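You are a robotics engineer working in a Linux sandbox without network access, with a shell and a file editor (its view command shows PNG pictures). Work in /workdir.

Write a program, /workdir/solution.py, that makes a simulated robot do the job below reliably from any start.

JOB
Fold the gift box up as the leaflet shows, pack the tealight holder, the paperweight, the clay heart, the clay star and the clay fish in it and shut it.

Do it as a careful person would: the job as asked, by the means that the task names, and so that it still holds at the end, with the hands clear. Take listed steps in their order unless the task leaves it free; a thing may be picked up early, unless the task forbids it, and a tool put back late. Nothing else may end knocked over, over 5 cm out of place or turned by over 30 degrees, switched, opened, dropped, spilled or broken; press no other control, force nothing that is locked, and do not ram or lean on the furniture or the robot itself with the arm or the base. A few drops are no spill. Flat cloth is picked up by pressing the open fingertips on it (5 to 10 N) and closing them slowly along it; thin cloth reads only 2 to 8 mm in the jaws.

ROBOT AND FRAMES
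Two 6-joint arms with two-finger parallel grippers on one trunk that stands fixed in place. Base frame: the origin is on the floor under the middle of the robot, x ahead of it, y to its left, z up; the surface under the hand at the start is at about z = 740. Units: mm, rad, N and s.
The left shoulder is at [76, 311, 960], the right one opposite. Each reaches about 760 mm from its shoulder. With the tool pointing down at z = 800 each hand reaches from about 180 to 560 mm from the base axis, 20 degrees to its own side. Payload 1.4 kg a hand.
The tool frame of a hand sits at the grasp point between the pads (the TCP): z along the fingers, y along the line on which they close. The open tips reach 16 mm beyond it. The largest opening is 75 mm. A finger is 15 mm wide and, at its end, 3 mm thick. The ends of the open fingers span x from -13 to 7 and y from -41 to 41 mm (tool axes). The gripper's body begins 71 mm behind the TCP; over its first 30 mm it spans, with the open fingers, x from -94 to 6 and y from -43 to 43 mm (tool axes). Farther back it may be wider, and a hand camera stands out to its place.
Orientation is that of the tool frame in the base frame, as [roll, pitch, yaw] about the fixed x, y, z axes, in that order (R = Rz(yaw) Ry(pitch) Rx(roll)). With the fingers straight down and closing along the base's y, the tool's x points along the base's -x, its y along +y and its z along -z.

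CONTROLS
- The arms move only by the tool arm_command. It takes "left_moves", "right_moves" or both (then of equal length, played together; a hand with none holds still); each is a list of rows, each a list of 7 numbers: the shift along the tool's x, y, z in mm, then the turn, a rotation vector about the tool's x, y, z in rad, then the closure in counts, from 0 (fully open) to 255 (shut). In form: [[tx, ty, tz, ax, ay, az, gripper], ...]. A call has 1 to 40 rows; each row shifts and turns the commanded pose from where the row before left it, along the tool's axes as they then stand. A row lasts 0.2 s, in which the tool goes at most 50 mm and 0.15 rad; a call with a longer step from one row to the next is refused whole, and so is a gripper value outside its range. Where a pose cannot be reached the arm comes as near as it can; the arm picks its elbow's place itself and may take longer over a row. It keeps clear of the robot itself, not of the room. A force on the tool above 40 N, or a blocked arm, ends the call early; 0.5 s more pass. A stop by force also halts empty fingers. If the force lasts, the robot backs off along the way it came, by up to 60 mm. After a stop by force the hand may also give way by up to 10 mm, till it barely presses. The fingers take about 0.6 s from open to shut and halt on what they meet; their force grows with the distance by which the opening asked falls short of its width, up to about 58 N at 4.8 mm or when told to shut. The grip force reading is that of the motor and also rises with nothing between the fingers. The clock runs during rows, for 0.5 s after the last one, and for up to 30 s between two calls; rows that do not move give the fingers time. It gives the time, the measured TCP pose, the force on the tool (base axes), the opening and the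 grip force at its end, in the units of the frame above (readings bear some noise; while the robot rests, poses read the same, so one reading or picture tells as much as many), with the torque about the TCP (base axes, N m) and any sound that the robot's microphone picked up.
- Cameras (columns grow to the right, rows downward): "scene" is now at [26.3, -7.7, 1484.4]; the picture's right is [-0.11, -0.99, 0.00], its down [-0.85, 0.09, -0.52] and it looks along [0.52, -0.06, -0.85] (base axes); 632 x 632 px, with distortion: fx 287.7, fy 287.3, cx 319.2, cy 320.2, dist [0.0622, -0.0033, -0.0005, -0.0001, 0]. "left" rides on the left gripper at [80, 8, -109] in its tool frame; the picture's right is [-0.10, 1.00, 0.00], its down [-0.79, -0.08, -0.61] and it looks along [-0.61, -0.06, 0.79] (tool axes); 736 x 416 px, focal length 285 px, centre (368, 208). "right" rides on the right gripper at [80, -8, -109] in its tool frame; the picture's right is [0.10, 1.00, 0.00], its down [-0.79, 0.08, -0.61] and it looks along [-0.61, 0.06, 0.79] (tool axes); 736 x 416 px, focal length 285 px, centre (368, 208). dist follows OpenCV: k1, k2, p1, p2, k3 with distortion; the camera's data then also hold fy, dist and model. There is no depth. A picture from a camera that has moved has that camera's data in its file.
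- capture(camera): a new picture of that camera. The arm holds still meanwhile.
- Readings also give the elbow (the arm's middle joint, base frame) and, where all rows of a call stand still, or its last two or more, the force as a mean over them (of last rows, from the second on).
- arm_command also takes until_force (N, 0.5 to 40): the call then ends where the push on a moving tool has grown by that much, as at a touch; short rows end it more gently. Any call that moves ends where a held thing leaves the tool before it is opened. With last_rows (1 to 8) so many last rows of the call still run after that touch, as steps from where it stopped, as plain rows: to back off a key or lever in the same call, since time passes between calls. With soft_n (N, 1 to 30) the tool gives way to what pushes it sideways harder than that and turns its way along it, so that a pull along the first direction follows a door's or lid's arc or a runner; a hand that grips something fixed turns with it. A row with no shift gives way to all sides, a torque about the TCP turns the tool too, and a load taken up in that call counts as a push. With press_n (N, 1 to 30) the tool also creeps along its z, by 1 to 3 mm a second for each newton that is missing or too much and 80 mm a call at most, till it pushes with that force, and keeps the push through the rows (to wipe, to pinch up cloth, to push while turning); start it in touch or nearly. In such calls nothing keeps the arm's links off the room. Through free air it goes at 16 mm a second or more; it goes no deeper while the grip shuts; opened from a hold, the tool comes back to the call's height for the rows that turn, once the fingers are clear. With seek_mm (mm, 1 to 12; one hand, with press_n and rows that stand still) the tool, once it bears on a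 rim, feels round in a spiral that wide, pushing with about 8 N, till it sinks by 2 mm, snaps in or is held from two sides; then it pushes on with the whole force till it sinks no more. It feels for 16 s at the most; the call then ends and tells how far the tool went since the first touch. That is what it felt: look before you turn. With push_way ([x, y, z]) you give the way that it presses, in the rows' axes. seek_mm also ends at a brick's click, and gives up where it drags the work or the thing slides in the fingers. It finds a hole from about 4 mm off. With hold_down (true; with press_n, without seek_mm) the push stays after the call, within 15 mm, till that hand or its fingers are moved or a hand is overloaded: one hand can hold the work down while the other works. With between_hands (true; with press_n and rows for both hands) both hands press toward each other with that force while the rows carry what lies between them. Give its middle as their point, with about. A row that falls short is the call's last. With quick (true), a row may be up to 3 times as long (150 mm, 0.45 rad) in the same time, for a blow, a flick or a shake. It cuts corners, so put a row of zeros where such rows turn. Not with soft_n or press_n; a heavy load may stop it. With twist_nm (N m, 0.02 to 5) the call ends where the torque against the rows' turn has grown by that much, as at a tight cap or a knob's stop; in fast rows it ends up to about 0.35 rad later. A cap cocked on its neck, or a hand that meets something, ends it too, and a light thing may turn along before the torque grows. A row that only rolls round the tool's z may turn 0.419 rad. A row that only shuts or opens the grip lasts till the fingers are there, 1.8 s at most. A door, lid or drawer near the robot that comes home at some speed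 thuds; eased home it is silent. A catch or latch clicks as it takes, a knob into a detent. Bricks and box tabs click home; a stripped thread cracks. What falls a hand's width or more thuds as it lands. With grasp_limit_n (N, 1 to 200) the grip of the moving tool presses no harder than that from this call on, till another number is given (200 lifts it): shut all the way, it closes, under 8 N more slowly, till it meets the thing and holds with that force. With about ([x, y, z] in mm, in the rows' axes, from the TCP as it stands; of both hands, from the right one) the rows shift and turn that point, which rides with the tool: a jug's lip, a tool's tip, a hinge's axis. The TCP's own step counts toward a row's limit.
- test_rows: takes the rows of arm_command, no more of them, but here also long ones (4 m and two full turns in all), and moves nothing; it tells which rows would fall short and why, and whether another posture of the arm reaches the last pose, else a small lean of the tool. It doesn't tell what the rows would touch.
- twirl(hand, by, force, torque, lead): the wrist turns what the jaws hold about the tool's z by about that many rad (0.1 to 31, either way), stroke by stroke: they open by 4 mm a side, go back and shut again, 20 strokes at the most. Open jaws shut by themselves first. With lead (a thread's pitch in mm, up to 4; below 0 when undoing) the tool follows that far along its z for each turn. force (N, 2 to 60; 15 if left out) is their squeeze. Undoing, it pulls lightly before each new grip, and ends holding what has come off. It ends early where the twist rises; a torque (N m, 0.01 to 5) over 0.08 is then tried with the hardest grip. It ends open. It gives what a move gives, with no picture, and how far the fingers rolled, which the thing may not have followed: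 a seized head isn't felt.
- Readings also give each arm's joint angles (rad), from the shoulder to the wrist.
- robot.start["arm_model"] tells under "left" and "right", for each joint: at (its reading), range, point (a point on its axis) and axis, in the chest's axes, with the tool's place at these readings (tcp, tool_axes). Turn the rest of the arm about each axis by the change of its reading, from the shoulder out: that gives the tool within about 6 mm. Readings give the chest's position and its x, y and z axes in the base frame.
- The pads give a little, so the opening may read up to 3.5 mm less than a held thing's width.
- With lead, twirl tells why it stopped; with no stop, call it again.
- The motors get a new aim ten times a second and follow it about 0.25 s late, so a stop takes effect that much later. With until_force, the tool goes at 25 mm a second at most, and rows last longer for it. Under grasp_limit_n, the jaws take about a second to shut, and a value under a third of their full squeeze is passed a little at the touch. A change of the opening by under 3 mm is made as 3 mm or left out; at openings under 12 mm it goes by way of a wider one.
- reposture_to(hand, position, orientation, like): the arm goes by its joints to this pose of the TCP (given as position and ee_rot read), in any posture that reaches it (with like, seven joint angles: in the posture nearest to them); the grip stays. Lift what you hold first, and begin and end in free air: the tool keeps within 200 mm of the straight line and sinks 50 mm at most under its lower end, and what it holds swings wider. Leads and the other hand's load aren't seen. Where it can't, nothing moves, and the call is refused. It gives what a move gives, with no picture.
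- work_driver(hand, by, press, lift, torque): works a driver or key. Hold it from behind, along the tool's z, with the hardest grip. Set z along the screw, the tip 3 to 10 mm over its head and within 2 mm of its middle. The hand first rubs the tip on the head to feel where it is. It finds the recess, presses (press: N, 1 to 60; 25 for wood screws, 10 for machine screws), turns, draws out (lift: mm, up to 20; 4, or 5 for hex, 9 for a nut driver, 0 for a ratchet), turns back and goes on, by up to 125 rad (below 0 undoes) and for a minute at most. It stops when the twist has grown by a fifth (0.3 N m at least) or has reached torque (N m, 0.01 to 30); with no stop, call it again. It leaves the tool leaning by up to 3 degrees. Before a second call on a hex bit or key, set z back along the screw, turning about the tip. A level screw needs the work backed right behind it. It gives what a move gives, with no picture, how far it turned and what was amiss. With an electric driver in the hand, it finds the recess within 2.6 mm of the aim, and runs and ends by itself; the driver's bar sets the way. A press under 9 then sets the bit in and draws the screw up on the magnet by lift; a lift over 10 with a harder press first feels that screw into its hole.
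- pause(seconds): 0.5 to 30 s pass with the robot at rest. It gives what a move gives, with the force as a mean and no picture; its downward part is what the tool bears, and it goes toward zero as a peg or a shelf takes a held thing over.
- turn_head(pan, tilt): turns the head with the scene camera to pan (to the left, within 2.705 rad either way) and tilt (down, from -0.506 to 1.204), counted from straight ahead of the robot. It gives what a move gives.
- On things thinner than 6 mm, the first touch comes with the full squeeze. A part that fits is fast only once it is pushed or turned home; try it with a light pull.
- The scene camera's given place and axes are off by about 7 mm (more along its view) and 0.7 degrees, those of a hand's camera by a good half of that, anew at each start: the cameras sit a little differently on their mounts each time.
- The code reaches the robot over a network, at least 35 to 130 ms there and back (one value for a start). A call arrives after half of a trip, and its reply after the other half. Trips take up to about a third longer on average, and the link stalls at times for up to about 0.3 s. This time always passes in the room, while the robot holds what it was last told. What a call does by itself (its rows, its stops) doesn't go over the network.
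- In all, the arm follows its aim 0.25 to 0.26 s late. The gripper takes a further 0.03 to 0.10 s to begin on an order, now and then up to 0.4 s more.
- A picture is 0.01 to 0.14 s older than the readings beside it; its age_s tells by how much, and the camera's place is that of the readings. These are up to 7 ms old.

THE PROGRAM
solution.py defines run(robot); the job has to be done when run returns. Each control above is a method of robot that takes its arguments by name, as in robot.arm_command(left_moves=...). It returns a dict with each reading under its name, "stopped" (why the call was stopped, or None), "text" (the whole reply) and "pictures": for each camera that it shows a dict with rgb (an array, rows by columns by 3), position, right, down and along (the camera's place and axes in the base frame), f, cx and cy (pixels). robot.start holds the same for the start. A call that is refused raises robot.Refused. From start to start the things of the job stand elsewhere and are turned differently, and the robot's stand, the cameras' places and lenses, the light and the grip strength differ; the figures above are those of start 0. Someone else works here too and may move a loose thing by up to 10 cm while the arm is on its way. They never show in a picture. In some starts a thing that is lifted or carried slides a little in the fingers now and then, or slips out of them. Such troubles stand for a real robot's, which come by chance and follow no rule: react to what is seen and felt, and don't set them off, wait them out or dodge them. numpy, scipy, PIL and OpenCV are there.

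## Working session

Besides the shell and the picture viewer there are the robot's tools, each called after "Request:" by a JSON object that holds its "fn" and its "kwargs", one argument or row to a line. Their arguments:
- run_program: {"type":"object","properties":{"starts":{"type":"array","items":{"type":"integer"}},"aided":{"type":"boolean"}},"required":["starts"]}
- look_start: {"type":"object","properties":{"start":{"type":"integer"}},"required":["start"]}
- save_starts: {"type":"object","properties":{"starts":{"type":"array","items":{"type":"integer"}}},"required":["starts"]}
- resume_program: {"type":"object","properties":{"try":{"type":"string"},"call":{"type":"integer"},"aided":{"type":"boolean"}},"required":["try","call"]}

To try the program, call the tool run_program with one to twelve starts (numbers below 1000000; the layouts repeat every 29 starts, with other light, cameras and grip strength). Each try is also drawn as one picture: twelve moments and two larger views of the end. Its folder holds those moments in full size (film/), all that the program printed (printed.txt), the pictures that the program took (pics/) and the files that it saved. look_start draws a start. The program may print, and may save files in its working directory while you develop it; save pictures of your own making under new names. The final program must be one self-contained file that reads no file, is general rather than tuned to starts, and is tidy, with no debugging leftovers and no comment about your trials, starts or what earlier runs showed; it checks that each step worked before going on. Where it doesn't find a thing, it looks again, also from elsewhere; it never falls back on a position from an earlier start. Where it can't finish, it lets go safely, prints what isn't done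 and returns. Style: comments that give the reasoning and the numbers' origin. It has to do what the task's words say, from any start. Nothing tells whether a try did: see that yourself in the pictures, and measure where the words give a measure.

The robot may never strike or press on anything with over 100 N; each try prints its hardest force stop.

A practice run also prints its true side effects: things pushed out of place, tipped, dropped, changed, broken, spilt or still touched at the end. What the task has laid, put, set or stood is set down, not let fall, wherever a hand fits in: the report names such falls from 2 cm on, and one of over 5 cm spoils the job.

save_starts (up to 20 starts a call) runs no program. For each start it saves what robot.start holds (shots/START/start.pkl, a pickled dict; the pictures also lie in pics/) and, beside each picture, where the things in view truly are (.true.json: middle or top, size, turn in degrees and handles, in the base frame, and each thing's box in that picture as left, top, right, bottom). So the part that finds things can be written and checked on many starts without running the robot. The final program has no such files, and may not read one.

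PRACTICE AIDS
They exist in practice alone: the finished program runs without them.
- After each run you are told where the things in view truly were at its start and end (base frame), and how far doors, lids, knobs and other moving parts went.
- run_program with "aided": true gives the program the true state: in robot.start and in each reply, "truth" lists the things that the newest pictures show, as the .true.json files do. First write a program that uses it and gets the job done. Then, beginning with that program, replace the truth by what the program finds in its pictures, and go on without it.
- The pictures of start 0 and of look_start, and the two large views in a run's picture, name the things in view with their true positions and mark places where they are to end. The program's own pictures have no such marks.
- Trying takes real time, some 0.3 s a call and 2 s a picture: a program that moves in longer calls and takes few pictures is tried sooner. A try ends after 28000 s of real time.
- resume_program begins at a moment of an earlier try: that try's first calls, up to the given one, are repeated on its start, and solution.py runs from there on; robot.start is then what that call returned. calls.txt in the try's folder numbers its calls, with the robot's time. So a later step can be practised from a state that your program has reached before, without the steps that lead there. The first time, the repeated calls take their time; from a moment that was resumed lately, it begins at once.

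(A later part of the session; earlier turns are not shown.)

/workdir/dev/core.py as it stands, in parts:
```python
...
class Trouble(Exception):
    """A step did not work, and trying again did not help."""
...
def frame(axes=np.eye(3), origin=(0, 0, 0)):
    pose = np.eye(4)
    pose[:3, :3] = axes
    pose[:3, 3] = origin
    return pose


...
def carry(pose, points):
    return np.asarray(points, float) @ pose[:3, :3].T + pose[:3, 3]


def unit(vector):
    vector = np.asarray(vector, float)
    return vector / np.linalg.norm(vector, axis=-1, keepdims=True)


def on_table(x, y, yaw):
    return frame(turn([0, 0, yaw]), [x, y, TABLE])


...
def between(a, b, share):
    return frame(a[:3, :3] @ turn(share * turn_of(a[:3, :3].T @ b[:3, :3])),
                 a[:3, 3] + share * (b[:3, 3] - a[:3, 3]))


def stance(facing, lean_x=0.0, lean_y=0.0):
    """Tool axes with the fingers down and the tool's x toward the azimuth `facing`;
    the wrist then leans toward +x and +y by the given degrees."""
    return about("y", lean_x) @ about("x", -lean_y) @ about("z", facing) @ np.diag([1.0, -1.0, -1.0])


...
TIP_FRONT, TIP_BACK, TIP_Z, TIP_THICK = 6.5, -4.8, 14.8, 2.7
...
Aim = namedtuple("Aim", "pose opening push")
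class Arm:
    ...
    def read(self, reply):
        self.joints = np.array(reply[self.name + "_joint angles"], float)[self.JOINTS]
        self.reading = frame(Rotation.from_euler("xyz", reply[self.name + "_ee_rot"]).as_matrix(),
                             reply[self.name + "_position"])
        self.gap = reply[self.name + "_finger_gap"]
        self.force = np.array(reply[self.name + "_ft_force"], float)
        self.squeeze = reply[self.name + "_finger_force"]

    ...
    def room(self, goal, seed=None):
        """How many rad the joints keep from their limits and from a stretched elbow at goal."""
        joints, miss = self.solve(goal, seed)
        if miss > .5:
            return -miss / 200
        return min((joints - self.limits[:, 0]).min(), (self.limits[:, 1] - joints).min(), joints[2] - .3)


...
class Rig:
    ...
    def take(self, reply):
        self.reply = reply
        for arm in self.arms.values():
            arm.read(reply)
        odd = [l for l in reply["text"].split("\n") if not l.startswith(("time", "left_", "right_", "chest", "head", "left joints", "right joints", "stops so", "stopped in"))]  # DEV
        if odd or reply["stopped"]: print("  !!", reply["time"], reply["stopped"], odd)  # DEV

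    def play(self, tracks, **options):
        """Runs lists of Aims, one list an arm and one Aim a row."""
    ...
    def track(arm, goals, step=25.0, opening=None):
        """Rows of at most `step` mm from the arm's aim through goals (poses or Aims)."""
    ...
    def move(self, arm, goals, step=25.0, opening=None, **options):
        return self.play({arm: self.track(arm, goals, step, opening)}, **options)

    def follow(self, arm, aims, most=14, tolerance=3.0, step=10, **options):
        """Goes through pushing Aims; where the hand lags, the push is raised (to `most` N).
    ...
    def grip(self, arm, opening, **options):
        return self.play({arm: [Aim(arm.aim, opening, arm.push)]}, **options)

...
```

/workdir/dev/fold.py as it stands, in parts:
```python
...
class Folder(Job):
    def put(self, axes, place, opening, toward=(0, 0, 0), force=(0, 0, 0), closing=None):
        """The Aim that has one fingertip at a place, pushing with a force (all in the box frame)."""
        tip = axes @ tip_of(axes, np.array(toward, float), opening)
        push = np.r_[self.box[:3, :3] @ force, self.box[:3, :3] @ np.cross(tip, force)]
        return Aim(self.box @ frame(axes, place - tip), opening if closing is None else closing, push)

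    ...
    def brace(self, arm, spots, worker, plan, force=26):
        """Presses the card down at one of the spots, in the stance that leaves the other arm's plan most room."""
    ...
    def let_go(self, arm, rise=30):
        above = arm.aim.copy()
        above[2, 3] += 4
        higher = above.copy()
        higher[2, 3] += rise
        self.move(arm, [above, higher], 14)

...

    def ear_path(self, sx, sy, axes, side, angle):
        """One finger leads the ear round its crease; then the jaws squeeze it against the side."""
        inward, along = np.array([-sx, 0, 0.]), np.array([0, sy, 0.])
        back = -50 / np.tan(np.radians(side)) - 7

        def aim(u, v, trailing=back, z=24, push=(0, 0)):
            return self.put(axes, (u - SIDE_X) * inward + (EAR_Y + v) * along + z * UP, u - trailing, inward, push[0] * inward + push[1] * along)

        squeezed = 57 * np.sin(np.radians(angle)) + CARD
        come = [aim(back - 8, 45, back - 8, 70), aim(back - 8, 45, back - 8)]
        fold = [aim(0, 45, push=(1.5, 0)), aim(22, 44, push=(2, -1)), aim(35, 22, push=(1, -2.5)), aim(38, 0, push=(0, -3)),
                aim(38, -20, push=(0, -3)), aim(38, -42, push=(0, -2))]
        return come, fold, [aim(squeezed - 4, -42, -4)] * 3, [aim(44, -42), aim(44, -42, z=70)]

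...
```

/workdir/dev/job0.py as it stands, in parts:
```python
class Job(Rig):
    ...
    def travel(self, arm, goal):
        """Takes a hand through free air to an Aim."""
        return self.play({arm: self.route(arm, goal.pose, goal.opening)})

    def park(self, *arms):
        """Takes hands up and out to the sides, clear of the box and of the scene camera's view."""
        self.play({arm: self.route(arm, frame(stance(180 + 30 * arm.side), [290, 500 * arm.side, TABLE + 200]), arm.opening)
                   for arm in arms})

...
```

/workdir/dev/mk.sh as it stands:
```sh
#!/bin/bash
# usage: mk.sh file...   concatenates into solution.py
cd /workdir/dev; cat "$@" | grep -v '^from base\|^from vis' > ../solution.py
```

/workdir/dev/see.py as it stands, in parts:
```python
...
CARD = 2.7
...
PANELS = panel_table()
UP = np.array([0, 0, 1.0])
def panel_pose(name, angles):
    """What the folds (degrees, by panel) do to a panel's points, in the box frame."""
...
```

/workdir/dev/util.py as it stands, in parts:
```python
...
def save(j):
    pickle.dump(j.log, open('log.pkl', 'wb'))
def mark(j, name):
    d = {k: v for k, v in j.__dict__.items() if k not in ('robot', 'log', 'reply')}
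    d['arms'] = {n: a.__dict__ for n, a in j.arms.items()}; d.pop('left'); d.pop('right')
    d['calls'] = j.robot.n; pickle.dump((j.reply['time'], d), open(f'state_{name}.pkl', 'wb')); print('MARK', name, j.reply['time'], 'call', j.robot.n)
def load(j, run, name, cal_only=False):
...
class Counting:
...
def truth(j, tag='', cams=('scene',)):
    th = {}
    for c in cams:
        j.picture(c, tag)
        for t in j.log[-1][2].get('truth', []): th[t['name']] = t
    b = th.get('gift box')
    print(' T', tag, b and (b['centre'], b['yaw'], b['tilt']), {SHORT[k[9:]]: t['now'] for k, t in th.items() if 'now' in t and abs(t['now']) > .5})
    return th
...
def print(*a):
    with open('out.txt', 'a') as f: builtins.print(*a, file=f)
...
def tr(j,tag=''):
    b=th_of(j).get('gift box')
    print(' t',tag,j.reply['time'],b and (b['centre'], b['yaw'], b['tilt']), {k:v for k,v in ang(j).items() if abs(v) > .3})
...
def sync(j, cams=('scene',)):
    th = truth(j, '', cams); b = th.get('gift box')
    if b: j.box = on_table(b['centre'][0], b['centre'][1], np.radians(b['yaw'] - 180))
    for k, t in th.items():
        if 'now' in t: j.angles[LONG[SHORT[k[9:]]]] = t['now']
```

```bash
cd /workdir && dev/o
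```

```text
12:10
 T  ([409.0, 99.0, 741.0], -178.0, 0) {'ns': 10.0, 'fs': 8.2}
brace 36 (np.float64(60.0), -20) (60, 0, 28, array([ 51.,  50., 188.,  74.,  41.]))
 T  ([409.0, 99.0, 741.0], -178.0, 0) {'ns': 10.0, 'fs': 8.2}
 t  211.7 ([410.0, 99.0, 741.0], -178.0, 0) {'ns': 29.9, 'fs': 8.2}
   f [-100.2   19.5   52.8] miss [ 2.5 -3.1  1.6] F 5.9 gap 65.5 3.0 {'ns': 39.8, 'fs': 8.2} [411.0, 100.0, 741.0]
   f [-96.5  19.5  57.6] miss [ 3.4 -3.8  1. ] F 6.4 gap 51.4 3.6 {'ns': 53.0, 'fs': 8.2} [412.0, 100.0, 741.0]
   f [-96.5  19.5  57.6] miss [-18.3  -1.3  -7.8] F 7.4 gap 46.5 2.2 {'ns': 86.2, 'fs': 8.2} [412.0, 100.0, 741.0]
   f [-90.7  19.5  59.7] miss [-11.2  -1.   -4.8] F 5.5 gap 38.5 2.1 {'ns': 89.4, 'fs': 8.2} [412.0, 100.0, 741.0]
   f [-79.5  19.5  59.1] miss [-1.4 -0.6 -3.7] F 3.6 gap 33.1 1.5 {'ns': 93.6, 'fs': 8.2} [412.0, 100.0, 741.0]
   f [-70.2  19.5  57.2] miss [-3.1 -0.2 -3.9] F 4.2 gap 33.1 2.0 {'ns': 108.9, 'fs': 8.2} [412.0, 100.0, 741.0]
   f [-61.6  19.5  53.1] miss [-4.9  0.2 -3.4] F 4.8 gap 33.1 1.4 {'ns': 124.1, 'fs': 8.2} [412.0, 100.0, 741.0]
   f [-52.   19.5  44.5] miss [-2.1  0.7 -5.1] F 5.6 gap 33.1 0.8 {'ns': 136.7, 'fs': 8.2} [412.0, 100.0, 741.0]
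 t  221.7 ([412.0, 100.0, 741.0], -179.0, 0) {'fs': 8.2, 'ns': 69.0, 'nfe': -0.9, 'nbe': -0.9}
 T  ([412.0, 100.0, 741.0], -179.0, 0) {'ns': 69.0, 'fs': 8.2, 'nfe': -0.9, 'nbe': -0.9}
nearest 50.692913238283026
brace 32 (np.float64(-60.0), -40) (-60, 0, 28, array([48., 77., 67., 46., 41.]))
 T  ([412.0, 100.0, 741.0], -179.0, 0) {'fs': 8.2, 'ns': 69.0, 'nbe': -0.9, 'nfe': -0.9}
 t  246.3 ([409.0, 101.0, 741.0], -178.0, 0) {'fs': 31.3, 'ns': 69.0, 'nbe': -0.9, 'nfe': -0.9}
   f [98.5 19.5 50.3] miss [-1.2 -2.2 -0.8] F 5.9 gap 62.8 2.9 {'fs': 42.4, 'ns': 68.9} [408.0, 102.0, 741.0]
   f [94.9 19.5 55.7] miss [ 1.1 -1.6 -2.8] F 6.4 gap 55.5 2.6 {'fs': 56.6, 'ns': 68.9} [408.0, 102.0, 741.0]
   f [89.1 19.5 58.4] miss [16.7 -0.7 -4. ] F 6.9 gap 40.4 1.8 {'fs': 94.0, 'ns': 68.9} [408.0, 102.0, 741.0]
   f [77.9 19.5 57.8] miss [10.4 -1.2 -3.5] F 5.0 gap 34.9 1.2 {'fs': 103.5, 'ns': 68.8} [407.0, 102.0, 741.0]
   f [68.6 19.5 55.9] miss [ 1.3 -1.5 -3.5] F 3.1 gap 34.9 0.7 {'fs': 102.8, 'ns': 68.8} [407.0, 102.0, 741.0]
   f [60.  19.5 51.8] miss [-3.  -0.7 -3. ] F 3.7 gap 34.9 1.2 {'fs': 110.1, 'ns': 68.8} [407.0, 102.0, 741.0]
   f [60.  19.5 51.8] miss [ 5.2 -0.5  0.9] F 5.0 gap 34.9 1.2 {'fs': 124.4, 'ns': 68.8} [407.0, 102.0, 741.0]
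   f [50.4 19.5 43.2] miss [ 1.4 -0.6 -2.8] F 4.4 gap 34.9 0.4 {'fs': 135.0, 'ns': 68.8} [407.0, 102.0, 741.0]
 t  256.0 ([407.0, 102.0, 741.0], -177.0, 0) {'fs': 68.5, 'ns': 68.8, 'nbe': -0.9, 'fbe': -1.4, 'nfe': -0.9}
 T  ([408.0, 102.0, 741.0], -177.0, 0) {'fs': 68.5, 'ns': 68.8, 'nbe': -0.9, 'fbe': -1.3, 'nfe': -0.9}
nearest 48.57293386190388
 T  ([408.0, 102.0, 741.0], -177.0, 0) {'nfe': -0.9, 'ffe': -1.4, 'ns': 68.8}
MARK sides 269.0 call 113
brace 36 (40, -50) (30, -18, 20, array([ 41.,  41., 115., 168.,  42.]))
 T  ([408.0, 102.0, 741.0], -177.0, 0) {'nfe': -0.9, 'fbe': -1.3, 'fs': 68.5, 'ns': 68.8, 'nbe': -0.9}
   f [-109.7  128.7   40.2] miss [-1.7  0.8 -1.8] F 1.5 gap 25.9 0.1 {'nfe': 11.2, 'ns': 95.6} [408.0, 102.0, 741.0]
   f [-98.7 127.7  40.2] miss [12.5 -0.2 -1.9] F 2.2 gap 48.4 0.0 {'nfe': 13.5, 'ns': 103.9} [408.0, 102.0, 742.0]
   f [-98.7 127.7  40.2] miss [ 6.9 -0.6 -2.2] F 4.7 gap 48.4 0.1 {'nfe': 13.6, 'ns': 107.1} [410.0, 102.0, 743.0]
   f [-98.7 127.7  40.2] miss [-7.8 -0.2 -2.3] F 6.7 gap 48.4 0.0 {'nfe': 13.8, 'ns': 110.0} [419.0, 100.0, 743.0]
   f [-92.2 105.7  40.2] miss [ 6.2 -2.9 -1.7] F 5.1 gap 61.0 0.1 {'nfe': 11.0, 'ns': 108.5} [423.0, 99.0, 742.0]
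   f [-90.7  83.7  40.2] miss [13.1  8.7 -1.4] F 5.4 gap 63.9 0.0 {'nfe': 1.4, 'ns': 107.7} [423.0, 99.0, 741.0]
   f [-90.7  63.7  40.2] miss [15.6  0.7 -0.2] F 2.9 gap 63.9 0.0 {'ns': 104.7, 'nfe': 1.4} [423.0, 99.0, 741.0]
   f [-90.7  41.7  40.2] miss [16.9 -7.3  2.3] F 1.9 gap 63.9 0.0 {'ns': 105.5, 'nfe': 1.4} [423.0, 99.0, 741.0]
   f [-90.7  41.7  40.2] miss [17.4  0.1  1.1] F 4.1 gap 63.9 0.0 {'ns': 105.9, 'nfe': 1.4} [423.0, 99.0, 741.0]
 t  297.4 ([423.0, 99.0, 741.0], 177.0, 0) {'ns': 102.3, 'fbe': -1.3, 'fs': 68.4, 'nfe': 1.4, 'nbe': -0.9}
34.6 0.0
 t  299.0 ([424.0, 99.0, 741.0], 177.0, 0) {'ns': 69.8, 'fbe': -1.3, 'fs': 68.3, 'nfe': 1.3, 'nbe': -0.9}
 T  ([423.0, 101.0, 741.0], 177.0, 0) {'ns': 68.9, 'fs': 68.3, 'fbe': -1.3, 'nfe': 1.3, 'nbe': -0.9}
nearest 42.46770121282533
brace 34 (-40, -50) (-30, 18, 20, array([ 41.,  60., 110., 111.,  43.]))
 T  ([423.0, 101.0, 741.0], 177.0, 0) {'ffe': -1.3, 'nbe': -0.9, 'ns': 68.9, 'fs': 68.3, 'fbe': -1.3, 'iw': 1.2}
   f [109.9 128.7  40.2] miss [-0.   1.  -2.4] F 1.5 gap 26.8 0.2 {'ffe': 10.6, 'fs': 93.8} [423.0, 101.0, 741.0]
   f [ 98.9 127.7  40.2] miss [-11.3   1.8  -3.2] F 2.2 gap 48.4 0.0 {'ffe': 15.5, 'fs': 102.6} [423.0, 101.0, 742.0]
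   f [ 98.9 127.7  40.2] miss [-5.4  2.3 -3.2] F 4.7 gap 48.4 0.0 {'ffe': 15.6, 'fs': 103.7} [420.0, 100.0, 742.0]
   f [ 92.4 105.7  40.2] miss [-14.   -1.   -7.2] F 5.2 gap 61.0 0.1 {'ffe': 15.2, 'fs': 105.0} [416.0, 98.0, 742.0]
   f [ 92.4 105.7  40.2] miss [-14.1   2.5  -7.8] F 7.0 gap 61.0 0.0 {'ffe': 15.2, 'fs': 106.1} [416.0, 98.0, 743.0]
   f [90.9 83.7 40.2] miss [-20.9  23.5 -15.2] F 7.0 gap 64.6 0.0 {'ffe': 12.5, 'fs': 106.2} [416.0, 94.0, 742.0]
   f [90.9 63.7 40.2] miss [-21.9  10.3 -14.6] F 4.5 gap 64.6 0.1 {'ffe': 12.2, 'fs': 105.8} [416.0, 94.0, 742.0]
   f [90.9 41.7 40.2] miss [-22.7  -6.5 -12.6] F 1.0 gap 64.6 0.0 {'fs': 105.8, 'ffe': 11.8} [416.0, 94.0, 742.0]
   f [90.9 41.7 40.2] miss [-22.3   3.  -12.3] F 2.9 gap 64.6 0.1 {'fs': 106.4, 'ffe': 11.6} [416.0, 94.0, 742.0]
 t  334.9 ([416.0, 94.0, 742.0], 177.0, 0) {'fs': 104.2, 'bw': 0.4, 'ffe': 11.2, 'nbe': -0.9, 'ns': 68.8, 'fbe': -1.2, 'fw': -1.3, 'top': 0.8}
48.1 0.1
 t  336.5 ([416.0, 94.0, 741.0], 178.0, 0) {'fs': 68.7, 'ffe': 3.9, 'nbe': -0.9, 'ns': 68.8, 'fbe': -1.2, 'top': 0.4}
 T  ([416.0, 94.0, 741.0], 178.0, 0) {'fs': 68.6, 'ffe': 3.8, 'ns': 68.8, 'nbe': -0.9, 'fbe': -1.2, 'iw': 1.3}
nearest 41.1544824100594
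 T  ([416.0, 94.0, 741.0], 178.0, 0) {'iw': 1.3, 'nfe': 1.2, 'ffe': 3.8, 'ns': 68.8}
MARK fe 351.7 call 153
```

```bash
cd /workdir
python3 - <<'E'
s=open('dev/fold.py').read()
a=s.index('    def ear_path(')
s=s[:a]+'''    def ear_aim(self, ear, facing, lean, a, opening, rise=0, side=82):
        """The Aim that has the ear, folded to the angle a, flat between the jaws."""
        panel = PANELS[ear]
        pose = panel_pose(ear, {ear: a, panel.parent: side})
        upright = panel_pose(ear, {ear: 0, panel.parent: 90})[:3, :3]
        axes = pose[:3, :3] @ upright.T @ stance(facing, 0, lean * panel.out[1])
        tip = carry(pose, panel.hinge + 38 * panel.out + 2 * PANELS[panel.parent].out) + rise * UP
        return Aim(self.box @ frame(axes, tip - axes @ [1, 0, TIP_Z]), opening, np.zeros(6))
'''
open('dev/fold.py','w').write(s)
E
cat > dev/e12.py <<'E'
def run(robot):
    j=Folder(Counting(robot));L,R=j.left,j.right;load(j,'025','sides');sync(j,('scene',));j.angles['far side']=69
    for ear,fac,lean,a0 in (('near front ear',270,0,25),('far front ear',90,22,0)):
        E=lambda a,o,r=0,s=82: j.ear_aim(ear,fac,lean,a,o,r,s)
        plan=[E(a0,44,45),E(a0,44)]+[E(a,0) for a in range(a0,151,10)]
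        print([round(L.room(a.pose),2) for a in plan])
        j.travel(L,plan[0]);j.nearest=999
        j.brace(R,[(x,-200) for x in (-30,0)],L,plan,22);sync(j,('left',))
        j.move(L,plan[1],12);j.grip(L,0,grasp_limit_n=30);tr(j,'grip');print(L.gap)
        if fac==270:
            j.move(L,[E(a,0) for a in (40,55,70,80,90)],10);tr(j,90);truth(j,'90',('left',))
            for t in (0,5,10,30):
                if t: j.take(robot.pause(seconds=t));j.robot.n+=1
                tr(j,'held')
                j.move(L,[E(70,20),E(45,50)],12);tr(j,f'rel{t}')
                j.move(L,[E(50,0),E(50,0),E(70,0),E(90,0)],12)
            j.move(L,[E(a,0) for a in (105,120,135,148)],10)
        else: j.move(L,[E(a,0) for a in range(10,151,10)],10)
        tr(j,150);truth(j,'150',('left',));print(L.gap,L.force)
        j.take(robot.pause(seconds=5));j.robot.n+=1
        j.move(L,[E(a,0) for a in (135,120,105,90)]+[E(85,30),E(85,30),E(85,30,45)],12);tr(j,'end')
        j.let_go(R);sync(j,('left',));j.park(R);print('nearest',j.nearest)
    j.park(L);sync(j);mark(j,'fe')
    save(j)
E
dev/mk.sh core.py see.py job0.py fold.py util.py e12.py
```

```text
(no output)
```

Request:
{"fn": "resume_program", "kwargs": {
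  "try": "runs/025_start18",
  "call": 113,
  "aided": true
}}

```text
start 18: the program ran to its end; ended at 422 s after 42 calls; force stops 0; side effects: none; picture: runs/026_start18/film.png
truly, at the start (base frame, mm): gift box middle [412.0, 99.0, 741.0], turned -178.0 degrees; tealight holder middle [312.0, -414.0, 749.0], turned 127.0 degrees; gift box inside top [412.0, 97.0, 743.0], turned -178.0 degrees; paperweight middle [535.0, -299.0, 749.0], turned -63.0 degrees; clay heart middle [388.0, 496.0, 748.0], turned 177.0 degrees; clay star middle [292.0, 346.0, 748.0], turned -171.0 degrees; clay fish middle [554.0, 331.0, 748.0], turned 111.0 degrees; gift box right lid wing middle [307.0, -127.0, 741.0], turned to 0.0 degrees (shut 90.0, open 0.0); gift box right back ear middle [294.0, -17.0, 741.0], turned to 0.0 degrees (shut 90.0, open 0.0); gift box lid middle [419.0, -121.0, 741.0], turned to 0.0 degrees (shut 90.0, open 0.0); gift box back wall middle [416.0, -14.0, 741.0], turned to -0.0 degrees (shut 90.0, open 0.0); gift box lid flap middle [422.0, -223.0, 741.0], turned to 0.0 degrees (shut 90.0, open 0.0); gift box right side middle [290.0, 95.0, 741.0], turned to 0.0 degrees (shut 90.0, open 0.0); gift box left lid wing middle [531.0, -120.0, 741.0], turned to 0.0 degrees (shut 90.0, open 0.0); gift box left back ear middle [538.0, -9.0, 741.0], turned to 0.0 degrees (shut 90.0, open 0.0); gift box left side middle [534.0, 102.0, 741.0], turned to 0.0 degrees (shut 90.0, open 0.0)
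truly, at the end (base frame, mm): gift box middle [408.0, 102.0, 742.0], turned -177.0 degrees; tealight holder middle [312.0, -414.0, 749.0], turned 127.0 degrees; gift box inside top [408.0, 101.0, 743.0], turned -177.0 degrees; paperweight middle [535.0, -299.0, 749.0], turned -63.0 degrees; clay heart middle [388.0, 496.0, 748.0], turned 177.0 degrees; clay star middle [292.0, 346.0, 748.0], turned -171.0 degrees; clay fish middle [554.0, 331.0, 748.0], turned 111.0 degrees; gift box inner wall middle [400.0, 272.0, 742.0], turned to -0.0 degrees (shut 90.0, open 0.0); gift box right front ear middle [296.0, 210.0, 765.0], turned to -1.3 degrees (shut 90.0, open 0.0); gift box wall top middle [402.0, 243.0, 742.0], turned to -0.0 degrees (shut 90.0, open 0.0); gift box front wall middle [403.0, 215.0, 742.0], turned to 0.2 degrees (shut 90.0, open 0.0); gift box lid flap middle [423.0, -219.0, 742.0], turned to 0.1 degrees (shut 90.0, open 0.0); gift box left front ear middle [483.0, 190.0, 776.0], turned to 88.1 degrees (shut 90.0, open 0.0); gift box right lid wing middle [307.0, -125.0, 742.0], turned to 0.1 degrees (shut 90.0, open 0.0); gift box right side middle [302.0, 97.0, 765.0], turned to 67.0 degrees (shut 90.0, open 0.0)
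truly, parts that move: gift box right lid wing turns from 90 (shut) to 0 (open) degrees: 0 at the start, 0 to 0.1 on the way, 0.1 at the end; gift box right back ear turns from 90 (shut) to 0 (open) degrees: 0 at the start, -3.7 to 0.1 on the way, -0.8 at the end; gift box lid turns from 90 (shut) to 0 (open) degrees: 0 at the start, -0.2 to 0.3 on the way, 0 at the end; gift box back wall turns from 90 (shut) to 0 (open) degrees: -0 at the start, -0.4 to 1 on the way, -0 at the end; gift box lid flap turns from 90 (shut) to 0 (open) degrees: 0 at the start, 0 to 0.1 on the way, 0.1 at the end; gift box right side turns from 90 (shut) to 0 (open) degrees: 0 at the start, 0 to 136.7 on the way, 67 at the end; gift box left lid wing turns from 90 (shut) to 0 (open) degrees: 0 at the start, 0 to 0.1 on the way, 0.1 at the end; gift box left back ear turns from 90 (shut) to 0 (open) degrees: 0 at the start, -1.4 to 0 on the way, -1.2 at the end
```

```bash
cd /workdir && dev/o
```

```text
12:17
 T  ([408.0, 102.0, 741.0], -177.0, 0) {'nfe': -0.9, 'ffe': -1.4, 'ns': 68.8}
[np.float64(0.62), np.float64(0.54), np.float64(0.54), np.float64(0.59), np.float64(0.65), np.float64(0.71), np.float64(0.75), np.float64(0.8), np.float64(0.83), np.float64(0.86), np.float64(0.89), np.float64(0.9), np.float64(0.91), np.float64(0.9), np.float64(0.89)]
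brace 38 (0, -200) (60, -18, 20, array([ 95., 122., 252., 146.,  43.]))
 T  ([408.0, 102.0, 741.0], -177.0, 0) {'nfe': -0.9, 'ns': 68.8}
 t grip 285.9 ([408.0, 102.0, 741.0], -177.0, 0) {'nfe': -1.5, 'ns': 67.1}
0.0
 t 90 289.1 ([408.0, 102.0, 741.0], -177.0, 0) {'nfe': -1.5, 'ns': 67.1}
 T 90 ([408.0, 102.0, 741.0], -177.0, 0) {'nfe': -1.5, 'ns': 67.1}
 t held 289.1 ([408.0, 102.0, 741.0], -177.0, 0) {'nfe': -1.5, 'ns': 67.1}
 t rel0 291.2 ([408.0, 102.0, 742.0], -177.0, 0) {'nfe': -1.5, 'ns': 67.1}
 t held 299.0 ([408.0, 102.0, 742.0], -177.0, 0) {'nfe': -1.5, 'ns': 67.1}
 t rel5 301.0 ([408.0, 102.0, 742.0], -177.0, 0) {'nfe': -1.5, 'ns': 67.1}
 t held 313.8 ([408.0, 102.0, 742.0], -177.0, 0) {'nfe': -1.5, 'ns': 67.1}
 t rel10 315.8 ([408.0, 102.0, 742.0], -177.0, 0) {'nfe': -1.5, 'ns': 67.1}
 t held 348.6 ([408.0, 102.0, 741.0], -177.0, 0) {'nfe': -1.4, 'ns': 67.1}
 t rel30 350.6 ([408.0, 102.0, 741.0], -177.0, 0) {'nfe': -1.4, 'ns': 67.1}
 t 150 355.8 ([408.0, 102.0, 742.0], -177.0, 0) {'ns': 67.1, 'nfe': -1.4}
 T 150 ([408.0, 102.0, 741.0], -177.0, 0) {'ns': 67.1, 'nfe': -1.4}
0.0 [ 1.4 -2.8  0.4]
 t end 365.5 ([408.0, 102.0, 742.0], -177.0, 0) {'nfe': -1.4, 'ns': 67.1}
 T  ([408.0, 102.0, 742.0], -177.0, 0) {'nfe': -1.4, 'ns': 67.1}
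nearest 95.84245675915153
[np.float64(0.5), np.float64(0.63), np.float64(0.63), np.float64(0.75), np.float64(0.86), np.float64(0.95), np.float64(1.03), np.float64(1.08), np.float64(1.12), np.float64(1.14), np.float64(1.13), np.float64(1.1), np.float64(1.06), np.float64(0.99), np.float64(0.91), np.float64(0.81), np.float64(0.7), np.float64(0.58)]
brace 38 (0, -200) (60, -18, 20, array([ 58.,  95., 255., 146.,  43.]))
 T  ([408.0, 102.0, 741.0], -177.0, 0) {'ffe': -1.3, 'fs': 68.4}
 t grip 392.4 ([408.0, 102.0, 742.0], -177.0, 0) {'bw': -0.4, 'fs': 82.1}
2.2
 t 150 399.0 ([408.0, 102.0, 743.0], -177.0, 1) {'ffe': 150.6, 'fs': 82.4, 'bw': 1.0}
 T 150 ([408.0, 102.0, 743.0], -177.0, 1) {'ffe': 150.6, 'fs': 82.4, 'bw': 1.0}
2.2 [-2.8  4.   0.4]
 t end 408.9 ([408.0, 102.0, 742.0], -177.0, 0) {'ffe': 88.1, 'fs': 68.7}
 T  ([408.0, 102.0, 742.0], -177.0, 0) {'ffe': 88.1, 'fs': 68.7}
nearest 60.885256275842224
 T  ([408.0, 102.0, 742.0], -177.0, 0) {'nfe': -1.3, 'ffe': 88.1, 'ns': 67.0}
MARK fe 422.3 call 155
```

```bash
cd /workdir
python3 - <<'E'
s=open('dev/fold.py').read()
a=s.index('    def ear_aim(')
s=s[:a]+'''    def ear_plan(self, arm, ear, angle):
        """Aims that take an ear flat between the jaws and roll it about its crease. Of the two ways round
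        that the hand can take it, the one that keeps the joints farther from their limits is chosen."""
        panel, rest = PANELS[ear], self.angles[PANELS[ear].parent]
        upright = panel_pose(ear, {ear: 0, panel.parent: 90})[:3, :3]

        def aim(a, opening, rise=0, side=82, twist=None):
            pose = panel_pose(ear, {ear: a, panel.parent: side})
            axes = panel_pose(ear, {ear: a if twist is None else twist, panel.parent: max(side, 80)})[:3, :3] @ upright.T @ grip
            tip = carry(pose, panel.hinge + 38 * panel.out + 2 * PANELS[panel.parent].out) + rise * UP
            return Aim(self.box @ frame(axes, tip - axes @ [1, 0, TIP_Z]), opening, np.zeros(6))

        plans, start = [], self.angles[ear]
        for facing, lean in ((0, 22), (180, 0), (180, -15)):
            grip = stance(90 * panel.out[1] + facing, 0, lean * panel.out[1])
            for ahead in (0, 15, 30):
                take = [aim(start, 50, 45, rest, start + ahead), aim(start, 50, 0, rest, start + ahead),
                        aim(start, 25, 0, (rest + 82) / 2, start + ahead), aim(start + ahead, 0)]
                roll = [aim(a, 0) for a in np.linspace(start + ahead, angle, 15)]
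                leave = [aim(a, 0) for a in np.linspace(angle, 90, 5)] + [aim(88, 30), aim(88, 30, 0, rest), aim(88, 30, 45, rest)]
                room = min(arm.room(a.pose) for a in (take[0], roll[0], roll[7], roll[-1]))
                plans.append((min(room, .45) - .003 * ahead, (facing, lean, ahead), take, roll, leave))
        best = max(plans, key=lambda plan: plan[0])
        print(ear, best[:2])  # DEV
        return best[2:]

    def fold_ear(self, arm, holder, spots, ear, angle):
        take, roll, leave = self.ear_plan(arm, ear, angle)
        self.travel(arm, take[0])
        self.brace(holder, spots, arm, take + roll, 22)
        self.move(arm, take[1:] + take[-1:] * 4, 12, grasp_limit_n=30); tr(self); print(arm.gap)
        self.move(arm, roll, 10); tr(self)
        self.take(self.robot.pause(seconds=5))
        self.move(arm, leave, 12); tr(self)
        self.let_go(holder)
        self.park(holder)
'''
open('dev/fold.py','w').write(s)
E
cat > dev/e12.py <<'E'
def run(robot):
    j=Folder(Counting(robot));L,R=j.left,j.right;load(j,'026','fe');sync(j,('scene',));j.angles['far side']=69
    j.fold_ear(L,R,[(0,-200)],'near front ear',146);sync(j,('left',));j.park(L)
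    for ear in ('far back ear','near back ear'):
        j.nearest=999;j.fold_ear(R,L,[(0,112)],ear,156);sync(j,('right',));print(j.nearest)
    j.park(R);sync(j);mark(j,'ears')
    save(j)
E
dev/mk.sh core.py see.py job0.py fold.py util.py e12.py
```

```text
(no output)
```

Request:
{"fn": "resume_program", "kwargs": {
  "try": "runs/026_start18",
  "call": 155,
  "aided": true
}}

```text
start 18: the program crashed; ended at 501 s after 19 calls; force stops 3, the hardest at 48 N; side effects: gift is still touched; picture: runs/027_start18/film.png
truly, at the start (base frame, mm): gift box middle [412.0, 99.0, 741.0], turned -178.0 degrees; tealight holder middle [312.0, -414.0, 749.0], turned 127.0 degrees; gift box inside top [412.0, 97.0, 743.0], turned -178.0 degrees; paperweight middle [535.0, -299.0, 749.0], turned -63.0 degrees; clay heart middle [388.0, 496.0, 748.0], turned 177.0 degrees; clay star middle [292.0, 346.0, 748.0], turned -171.0 degrees; clay fish middle [554.0, 331.0, 748.0], turned 111.0 degrees; gift box right lid wing middle [307.0, -127.0, 741.0], turned to 0.0 degrees (shut 90.0, open 0.0); gift box right back ear middle [294.0, -17.0, 741.0], turned to 0.0 degrees (shut 90.0, open 0.0); gift box lid middle [419.0, -121.0, 741.0], turned to 0.0 degrees (shut 90.0, open 0.0); gift box back wall middle [416.0, -14.0, 741.0], turned to -0.0 degrees (shut 90.0, open 0.0); gift box lid flap middle [422.0, -223.0, 741.0], turned to 0.0 degrees (shut 90.0, open 0.0); gift box right side middle [290.0, 95.0, 741.0], turned to 0.0 degrees (shut 90.0, open 0.0); gift box left lid wing middle [531.0, -120.0, 741.0], turned to 0.0 degrees (shut 90.0, open 0.0); gift box left back ear middle [538.0, -9.0, 741.0], turned to 0.0 degrees (shut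 90.0, open 0.0); gift box left side middle [534.0, 102.0, 741.0], turned to 0.0 degrees (shut 90.0, open 0.0)
truly, at the end (base frame, mm): gift box middle [408.0, 102.0, 741.0], turned -178.0 degrees; tealight holder middle [312.0, -414.0, 749.0], turned 127.0 degrees; gift box inside top [408.0, 100.0, 743.0], turned -178.0 degrees; paperweight middle [535.0, -299.0, 749.0], turned -63.0 degrees; clay heart middle [388.0, 496.0, 748.0], turned 177.0 degrees; clay star middle [292.0, 346.0, 748.0], turned -171.0 degrees; clay fish middle [554.0, 331.0, 748.0], turned 111.0 degrees; gift box front wall middle [403.0, 214.0, 742.0], turned to 0.0 degrees (shut 90.0, open 0.0); gift box wall top middle [402.0, 243.0, 742.0], turned to 0.2 degrees (shut 90.0, open 0.0); gift box inner wall middle [401.0, 271.0, 742.0], turned to 0.0 degrees (shut 90.0, open 0.0); gift box back wall middle [413.0, -10.0, 742.0], turned to 0.2 degrees (shut 90.0, open 0.0); gift box left back ear middle [521.0, -5.0, 764.0], turned to -1.5 degrees (shut 90.0, open 0.0); gift box right front ear middle [326.0, 184.0, 776.0], turned to 85.2 degrees (shut 90.0, open 0.0); gift box left front ear middle [486.0, 190.0, 777.0], turned to 88.0 degrees (shut 90.0, open 0.0); gift box left side middle [516.0, 107.0, 765.0], turned to 63.7 degrees (shut 90.0, open 0.0); gift box lid middle [417.0, -117.0, 742.0], turned to -0.3 degrees (shut 90.0, open 0.0)
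truly, parts that move: gift box right lid wing turns from 90 (shut) to 0 (open) degrees: 0 at the start, 0 to 0.2 on the way, 0.2 at the end; gift box right back ear turns from 90 (shut) to 0 (open) degrees: 0 at the start, -0.9 to 0 on the way, -0.8 at the end; gift box lid turns from 90 (shut) to 0 (open) degrees: 0 at the start, -0.3 to 0.6 on the way, -0.3 at the end; gift box back wall turns from 90 (shut) to 0 (open) degrees: -0 at the start, -0.7 to 1.6 on the way, 0.2 at the end; gift box lid flap turns from 90 (shut) to 0 (open) degrees: 0 at the start, 0 to 0.1 on the way, 0.1 at the end; gift box right side turns from 90 (shut) to 0 (open) degrees: 0 at the start, 0 to 84.5 on the way, 69.2 at the end; gift box left lid wing turns from 90 (shut) to 0 (open) degrees: 0 at the start, 0 to 0.6 on the way, 0.6 at the end; gift box left back ear turns from 90 (shut) to 0 (open) degrees: 0 at the start, -1.5 to 0 on the way, -1.5 at the end
Traceback (most recent call last):
  File "solution.py", line 865, in run
    j.nearest=999;j.fold_ear(R,L,[(0,112)],ear,156);sync(j,('right',));print(j.nearest)
                  ~~~~~~~~~~^^^^^^^^^^^^^^^^^^^^^^^
  File "solution.py", line 799, in fold_ear
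    self.move(arm, leave, 12); tr(self)
    ~~~~~~~~~^^^^^^^^^^^^^^^^
  File "solution.py", line 283, in move
    return self.play({arm: self.track(arm, goals, step, opening)}, **options)
           ~~~~~~~~~^^^^^^^^^^^^^^^^^^^^^^^^^^^^^^^^^^^^^^^^^^^^^^^^^^^^^^^^^
  File "solution.py", line 259, in play
    if self.fails > 2: save(self); raise Trouble("DEV abort")  # DEV
                                   ^^^^^^^^^^^^^^^^^^^^^^^^^^
<run_path>.Trouble: DEV abort
```

```bash
cd /workdir && dev/o
```

```text
12:22
 T  ([408.0, 102.0, 742.0], -177.0, 0) {'nfe': -1.3, 'ffe': 88.1, 'ns': 67.0}
near front ear (0.405, (180, 0, 15))
brace 38 (0, -200) (60, -18, 20, array([ 95., 121., 255., 146.,  43.]))
 t  439.2 ([408.0, 102.0, 742.0], -177.0, 0) {'nfe': 12.9, 'lid': 0.6, 'bw': -0.7, 'fw': 0.5}
2.5
 t  445.6 ([408.0, 102.0, 744.0], -177.0, 2) {'nfe': 145.9, 'ns': 84.5, 'bw': 1.6, 'fw': 0.5}
 t  455.8 ([408.0, 102.0, 742.0], -177.0, 0) {'nfe': 85.3, 'ns': 69.2, 'fw': 0.4}
 T  ([408.0, 102.0, 742.0], -177.0, 0) {'nfe': 85.3, 'ns': 69.2, 'ffe': 88.0, 'nbe': -0.8, 'fs': 68.7}
far back ear (np.float64(-0.19681582890187463), (0, 22, 0))
  !! miss right 16.1 [ 0.5  1.3  0.4  1.4  1.1 -1.1]
brace 34 (0, 112) (30, 0, 28, array([ 52.,  94., 113., 154.,  41.]))
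  !! miss right 15.8 [ 0.5  1.3  0.4  1.4  1.1 -1.1]
  !! miss right 17.4 [ 0.5  1.3  0.4  1.3  1.1 -1.1]
  !! miss right 17.8 [ 0.5  1.3  0.4  1.3  1.1 -1.1]
  !! miss right 16.3 [ 0.5  1.4  0.4  1.3  1.1 -1.1]
  !! miss right 13.8 [ 0.5  1.4  0.4  1.3  1.1 -1.1]
  !! 484.6 stopped in row 9 (right hand): the force on the tool passed its limit at 40 N (the readings are from after the stop); the commanded pose is now the measured one []
 t  484.6 ([409.0, 102.0, 742.0], -177.0, 0) {'fbe': -1.5, 'nfe': 85.2, 'fwg': 0.6, 'ffe': 88.0}
26.2
  !! miss right 6.6 [0.7 1.6 0.  1.5 1.8 1.2]
  !! miss right 16.8 [0.7 1.5 0.  1.5 1.8 1.3]
  !! miss right 21.3 [0.7 1.5 0.  1.5 1.8 1.4]
  !! miss right 25.1 [0.7 1.5 0.  1.5 1.8 1.5]
  !! miss right 29.3 [0.7 1.5 0.  1.5 1.8 1.6]
  !! miss right 34.1 [0.7 1.5 0.  1.5 1.8 1.7]
  !! miss right 39.4 [0.7 1.5 0.  1.5 1.8 1.8]
  !! 490.3 stopped in row 26 (right hand): the force on the tool passed its limit at 40 N (the readings are from after the stop); the commanded pose is now the measured one []
 t  490.3 ([408.0, 102.0, 741.0], -178.0, 0) {'fbe': -1.5, 'nfe': 85.2, 'ffe': 88.0, 'fs': 63.7}
  !! miss right 6.4 [0.7 1.6 0.  1.5 1.8 1.3]
  !! miss right 15.2 [0.7 1.6 0.  1.5 1.8 1.4]
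  !! miss right 20.6 [0.7 1.6 0.  1.5 1.8 1.5]
  !! miss right 26.5 [0.7 1.6 0.  1.5 1.8 1.6]
  !! miss right 32.8 [0.7 1.6 0.  1.5 1.8 1.7]
  !! miss right 39.4 [0.7 1.5 0.  1.5 1.8 1.8]
  !! miss right 34.2 [0.7 1.5 0.  1.5 1.8 1.7]
  !! miss right 29.5 [0.7 1.5 0.  1.5 1.8 1.6]
  !! miss right 25.3 [0.7 1.5 0.  1.5 1.8 1.5]
  !! miss right 21.7 [0.7 1.5 0.  1.5 1.8 1.4]
  !! miss right 17.7 [0.7 1.5 0.  1.5 1.8 1.3]
  !! miss right 8.5 [0.7 1.5 0.  1.5 1.8 1.2]
  !! miss right 305.8 [0.7 2.1 0.  1.5 1.8 1. ]
  !! miss right 306.6 [0.7 2.1 0.  1.5 1.8 0.9]
  !! miss right 307.5 [0.7 2.1 0.  1.5 1.7 0.8]
  !! miss right 308.2 [0.7 2.1 0.  1.5 1.7 0.7]
  !! miss right 308.7 [0.7 2.1 0.  1.5 1.7 0.6]
  !! miss right 308.9 [0.7 2.1 0.  1.5 1.7 0.6]
  !! miss right 315.1 [0.6 2.1 0.  1.5 1.6 0.6]
  !! miss right 323.1 [0.6 2.1 0.  1.5 1.6 0.6]
  !! miss right 331.3 [0.6 2.1 0.  1.5 1.6 0.6]
  !! miss right 339.6 [0.6 2.1 0.  1.5 1.6 0.6]
  !! miss right 348.2 [0.6 2.1 0.  1.5 1.6 0.6]
  !! 500.5 stopped in row 20 (right hand): the force on the tool passed its limit at 48 N (the readings are from after the stop); the commanded pose is now the measured one []
    ~~~~~~~~~^^^^^^^^^^^^^^^^
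  File "solution.py", line 283, in move
    return self.play({arm: self.track(arm, goals, step, opening)}, **options)
           ~~~~~~~~~^^^^^^^^^^^^^^^^^^^^^^^^^^^^^^^^^^^^^^^^^^^^^^^^^^^^^^^^^
  File "solution.py", line 259, in play
    if self.fails > 2: save(self); raise Trouble("DEV abort")  # DEV
                                   ^^^^^^^^^^^^^^^^^^^^^^^^^^
<run_path>.Trouble: DEV abort
```

```bash
cd /workdir
cat >> dev/fold.py <<'E'

    def drag(self, goal, spots):
        """Slides the blank to a pose, each hand pressing a fingertip on its spot."""
        start, stances = self.box, {}
        for arm in spots:
            stances[arm] = stance(180 - 20 * arm.side, 0, 15 * arm.side)
            self.travel(arm, self.put(stances[arm], np.r_[spots[arm], CARD + 10], 0))

        def aims(press, pulls):
            return {arm: self.put(stances[arm], np.r_[spots[arm], CARD], 0, force=pulls[arm] @ self.box[:3, :3] - press * UP) for arm in spots}

        still = dict.fromkeys(spots, np.zeros(3))
        self.play({arm: self.track(arm, [aims(0, still)[arm], aims(12, still)[arm]], 9) for arm in spots})
        ways = {arm: carry(goal, np.r_[spots[arm], 0]) - carry(start, np.r_[spots[arm], 0]) for arm in spots}
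        count = int(max(np.linalg.norm(way) for way in ways.values()) / 7) + 1
        pulls, tracks = {arm: unit(way) * min(5, np.linalg.norm(way) / 3) for arm, way in ways.items()}, {arm: [] for arm in spots}
        for i in range(count + 1):
            self.box = between(start, goal, i / count)
            for arm, aim in aims(12, pulls).items():
                tracks[arm].append(aim)
        self.play(tracks); tr(self)
        for _ in range(4):
            misses = {arm: (arm.aim[:3, 3] - arm.pose[:3, 3]) * [1, 1, 0] for arm in spots}
            print(list(misses.values()))
            if max(np.linalg.norm(miss) for miss in misses.values()) < 5:
                break
            pulls = {arm: .3 * miss + unit(miss) * min(6, np.linalg.norm(miss)) for arm, miss in misses.items()}
            self.play({arm: self.track(arm, aim, 7) for arm, aim in aims(12, pulls).items()}); tr(self)
        self.play({arm: self.track(arm, aims(10, still)[arm], 9) for arm in spots})
        for arm in spots:
            self.let_go(arm)
        self.park(*spots)
E
python3 - <<'E'
s=open('/workdir/dev/fold.py').read()
s=s.replace('''        print(ear, best[:2])  # DEV
''','''        print(ear, best[:2])  # DEV
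        if best[0] < .02:
            raise Trouble(f"the {ear} is out of reach")
''').replace("side=82, twist","side=85, twist").replace("max(side, 80)","85").replace("(rest + 82) / 2","(rest + 85) / 2").replace("((0, 22), (180, 0), (180, -15))","((0, 22), (0, 10), (180, 0), (180, -15))")
open('/workdir/dev/fold.py','w').write(s)
E
cat > dev/e12.py <<'E'
def run(robot):
    j=Folder(Counting(robot));L,R=j.left,j.right;load(j,'026','fe');sync(j,('scene',));j.angles['far side']=69
    j.fold_ear(L,R,[(0,-200)],'near front ear',146);sync(j,('left',));j.park(L)
    j.drag(on_table(385,50,np.radians(-3)),{L:(0,112),R:(0,-220)});sync(j);mark(j,'drag')
    for ear in ('far back ear','near back ear'):
        j.nearest=999;j.fold_ear(R,L,[(0,112)],ear,156);sync(j,('right',));print(j.nearest)
    j.park(R);sync(j);mark(j,'ears')
    save(j)
E
dev/mk.sh core.py see.py job0.py fold.py util.py e12.py
```

```text
(no output)
```

Request:
{"fn": "resume_program", "kwargs": {
  "try": "runs/026_start18",
  "call": 155,
  "aided": true
}}

```text
start 18: the program ran to its end; ended at 576 s after 43 calls; force stops 0; side effects: none; picture: runs/028_start18/film.png
truly, at the start (base frame, mm): gift box middle [412.0, 99.0, 741.0], turned -178.0 degrees; tealight holder middle [312.0, -414.0, 749.0], turned 127.0 degrees; gift box inside top [412.0, 97.0, 743.0], turned -178.0 degrees; paperweight middle [535.0, -299.0, 749.0], turned -63.0 degrees; clay heart middle [388.0, 496.0, 748.0], turned 177.0 degrees; clay star middle [292.0, 346.0, 748.0], turned -171.0 degrees; clay fish middle [554.0, 331.0, 748.0], turned 111.0 degrees; gift box right lid wing middle [307.0, -127.0, 741.0], turned to 0.0 degrees (shut 90.0, open 0.0); gift box right back ear middle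 [294.0, -17.0, 741.0], turned to 0.0 degrees (shut 90.0, open 0.0); gift box lid middle [419.0, -121.0, 741.0], turned to 0.0 degrees (shut 90.0, open 0.0); gift box back wall middle [416.0, -14.0, 741.0], turned to -0.0 degrees (shut 90.0, open 0.0); gift box lid flap middle [422.0, -223.0, 741.0], turned to 0.0 degrees (shut 90.0, open 0.0); gift box right side middle [290.0, 95.0, 741.0], turned to 0.0 degrees (shut 90.0, open 0.0); gift box left lid wing middle [531.0, -120.0, 741.0], turned to 0.0 degrees (shut 90.0, open 0.0); gift box left back ear middle [538.0, -9.0, 741.0], turned to 0.0 degrees (shut 90.0, open 0.0); gift box left side middle [534.0, 102.0, 741.0], turned to 0.0 degrees (shut 90.0, open 0.0)
truly, at the end (base frame, mm): gift box middle [386.0, 57.0, 742.0], turned -180.0 degrees; tealight holder middle [312.0, -414.0, 749.0], turned 127.0 degrees; gift box inside top [386.0, 55.0, 743.0], turned -180.0 degrees; paperweight middle [535.0, -299.0, 749.0], turned -63.0 degrees; clay heart middle [388.0, 496.0, 748.0], turned 177.0 degrees; clay star middle [292.0, 346.0, 748.0], turned -171.0 degrees; clay fish middle [554.0, 331.0, 748.0], turned 111.0 degrees; gift box lid flap middle [386.0, -265.0, 742.0], turned to 0.2 degrees (shut 90.0, open 0.0); gift box inner wall middle [385.0, 227.0, 742.0], turned to 0.1 degrees (shut 90.0, open 0.0); gift box wall top middle [385.0, 198.0, 742.0], turned to 0.2 degrees (shut 90.0, open 0.0); gift box right front ear middle [307.0, 143.0, 776.0], turned to 84.5 degrees (shut 90.0, open 0.0); gift box front wall middle [385.0, 169.0, 742.0], turned to 0.1 degrees (shut 90.0, open 0.0); gift box right lid wing middle [274.0, -166.0, 742.0], turned to 0.2 degrees (shut 90.0, open 0.0); gift box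 lid middle [386.0, -162.0, 741.0], turned to 0.0 degrees (shut 90.0, open 0.0); gift box left front ear middle [464.0, 141.0, 776.0], turned to 88.0 degrees (shut 90.0, open 0.0); gift box left lid wing middle [498.0, -165.0, 742.0], turned to 0.2 degrees (shut 90.0, open 0.0)
truly, parts that move: gift box right lid wing turns from 90 (shut) to 0 (open) degrees: 0 at the start, 0 to 0.2 on the way, 0.2 at the end; gift box right back ear turns from 90 (shut) to 0 (open) degrees: 0 at the start, -0.8 to 153.5 on the way, 89.9 at the end; gift box lid turns from 90 (shut) to 0 (open) degrees: 0 at the start, 0 to 0.1 on the way, 0 at the end; gift box back wall turns from 90 (shut) to 0 (open) degrees: -0 at the start, -0.5 to 1.7 on the way, -0.1 at the end; gift box lid flap turns from 90 (shut) to 0 (open) degrees: 0 at the start, 0 to 0.2 on the way, 0.2 at the end; gift box right side turns from 90 (shut) to 0 (open) degrees: 0 at the start, 0 to 87.4 on the way, 69.4 at the end; gift box left lid wing turns from 90 (shut) to 0 (open) degrees: 0 at the start, 0 to 0.2 on the way, 0.2 at the end; gift box left back ear turns from 90 (shut) to 0 (open) degrees: 0 at the start, -1.2 to 154 on the way, 90.1 at the end
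```

```bash
cd /workdir && dev/o
```

```text
12:25
 T  ([408.0, 102.0, 742.0], -177.0, 0) {'nfe': -1.3, 'ffe': 88.1, 'ns': 67.0}
near front ear (0.405, (180, 0, 15))
brace 38 (0, -200) (60, -18, 20, array([ 93., 121., 255., 146.,  43.]))
 t  439.0 ([408.0, 102.0, 742.0], -177.0, 0) {'nfe': 13.0, 'fw': 0.5}
2.4
 t  445.5 ([408.0, 102.0, 744.0], -177.0, 2) {'nfe': 145.4, 'ns': 87.4, 'bw': 1.7, 'fw': 0.5}
 t  455.7 ([408.0, 102.0, 741.0], -177.0, 0) {'nfe': 84.9, 'ns': 69.2, 'fw': 0.4}
 T  ([408.0, 102.0, 742.0], -177.0, 0) {'nfe': 84.9, 'ns': 69.2, 'ffe': 88.0, 'nbe': -0.8, 'fs': 68.7}
 t  482.6 ([385.0, 59.0, 742.0], 179.0, 0) {'ffe': 90.6, 'nfe': 84.6}
[array([ 5. , -0.4,  0. ]), array([-2. ,  4.5,  0. ])]
 T  ([385.0, 59.0, 742.0], 179.0, 0) {'nfe': 84.6, 'ffe': 88.1}
MARK drag 492.7 call 176
far back ear (np.float64(0.2583283181740794), (0, 10, 0))
brace 36 (0, 112) (60, 0, 28, array([ 53.,  82., 115., 142.,  44.]))
 t  508.4 ([385.0, 59.0, 741.0], 179.0, 0) {'fbe': -1.2, 'ffe': 88.1, 'nfe': 84.6, 'fs': 84.1}
2.2
 t  514.9 ([385.0, 59.0, 741.0], 179.0, 0) {'fbe': 154.0, 'fs': 84.6, 'ffe': 88.0, 'nfe': 84.5, 'ns': 68.9}
 t  525.1 ([385.0, 59.0, 741.0], 179.0, 0) {'fbe': 90.1, 'nfe': 84.5, 'ffe': 88.0, 'fs': 68.9, 'ns': 68.9}
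 T  ([385.0, 59.0, 742.0], 179.0, 0) {'fbe': 90.1, 'fs': 68.9, 'ffe': 88.0, 'nbe': -0.8, 'ns': 68.9}
52.821109375789646
near back ear (np.float64(0.15464388719981267), (180, 0, 30))
brace 39 (0, 112) (-60, 0, 28, array([ 48.,  53.,  55., 149.,  43.]))
 t  545.4 ([385.0, 59.0, 742.0], 179.0, 0) {'nbe': 24.4, 'ffe': 88.0, 'nfe': 84.5, 'ns': 73.7}
9.6
 t  551.8 ([386.0, 57.0, 741.0], -180.0, 0) {'nbe': 153.4, 'ns': 82.3, 'ffe': 88.0, 'nfe': 84.5, 'fs': 68.9}
 t  562.0 ([386.0, 57.0, 742.0], -180.0, 0) {'nbe': 89.9, 'ffe': 88.0, 'nfe': 84.5, 'ns': 69.4, 'bw': -0.5, 'fs': 68.9}
 T  ([386.0, 57.0, 742.0], -180.0, 0) {'nbe': 89.9, 'ns': 69.4, 'fbe': 90.1, 'nfe': 84.5, 'fs': 68.9}
47.52470223775913
 T  ([386.0, 57.0, 742.0], -180.0, 0) {'nfe': 84.5, 'ffe': 88.0}
MARK ears 575.6 call 198
```

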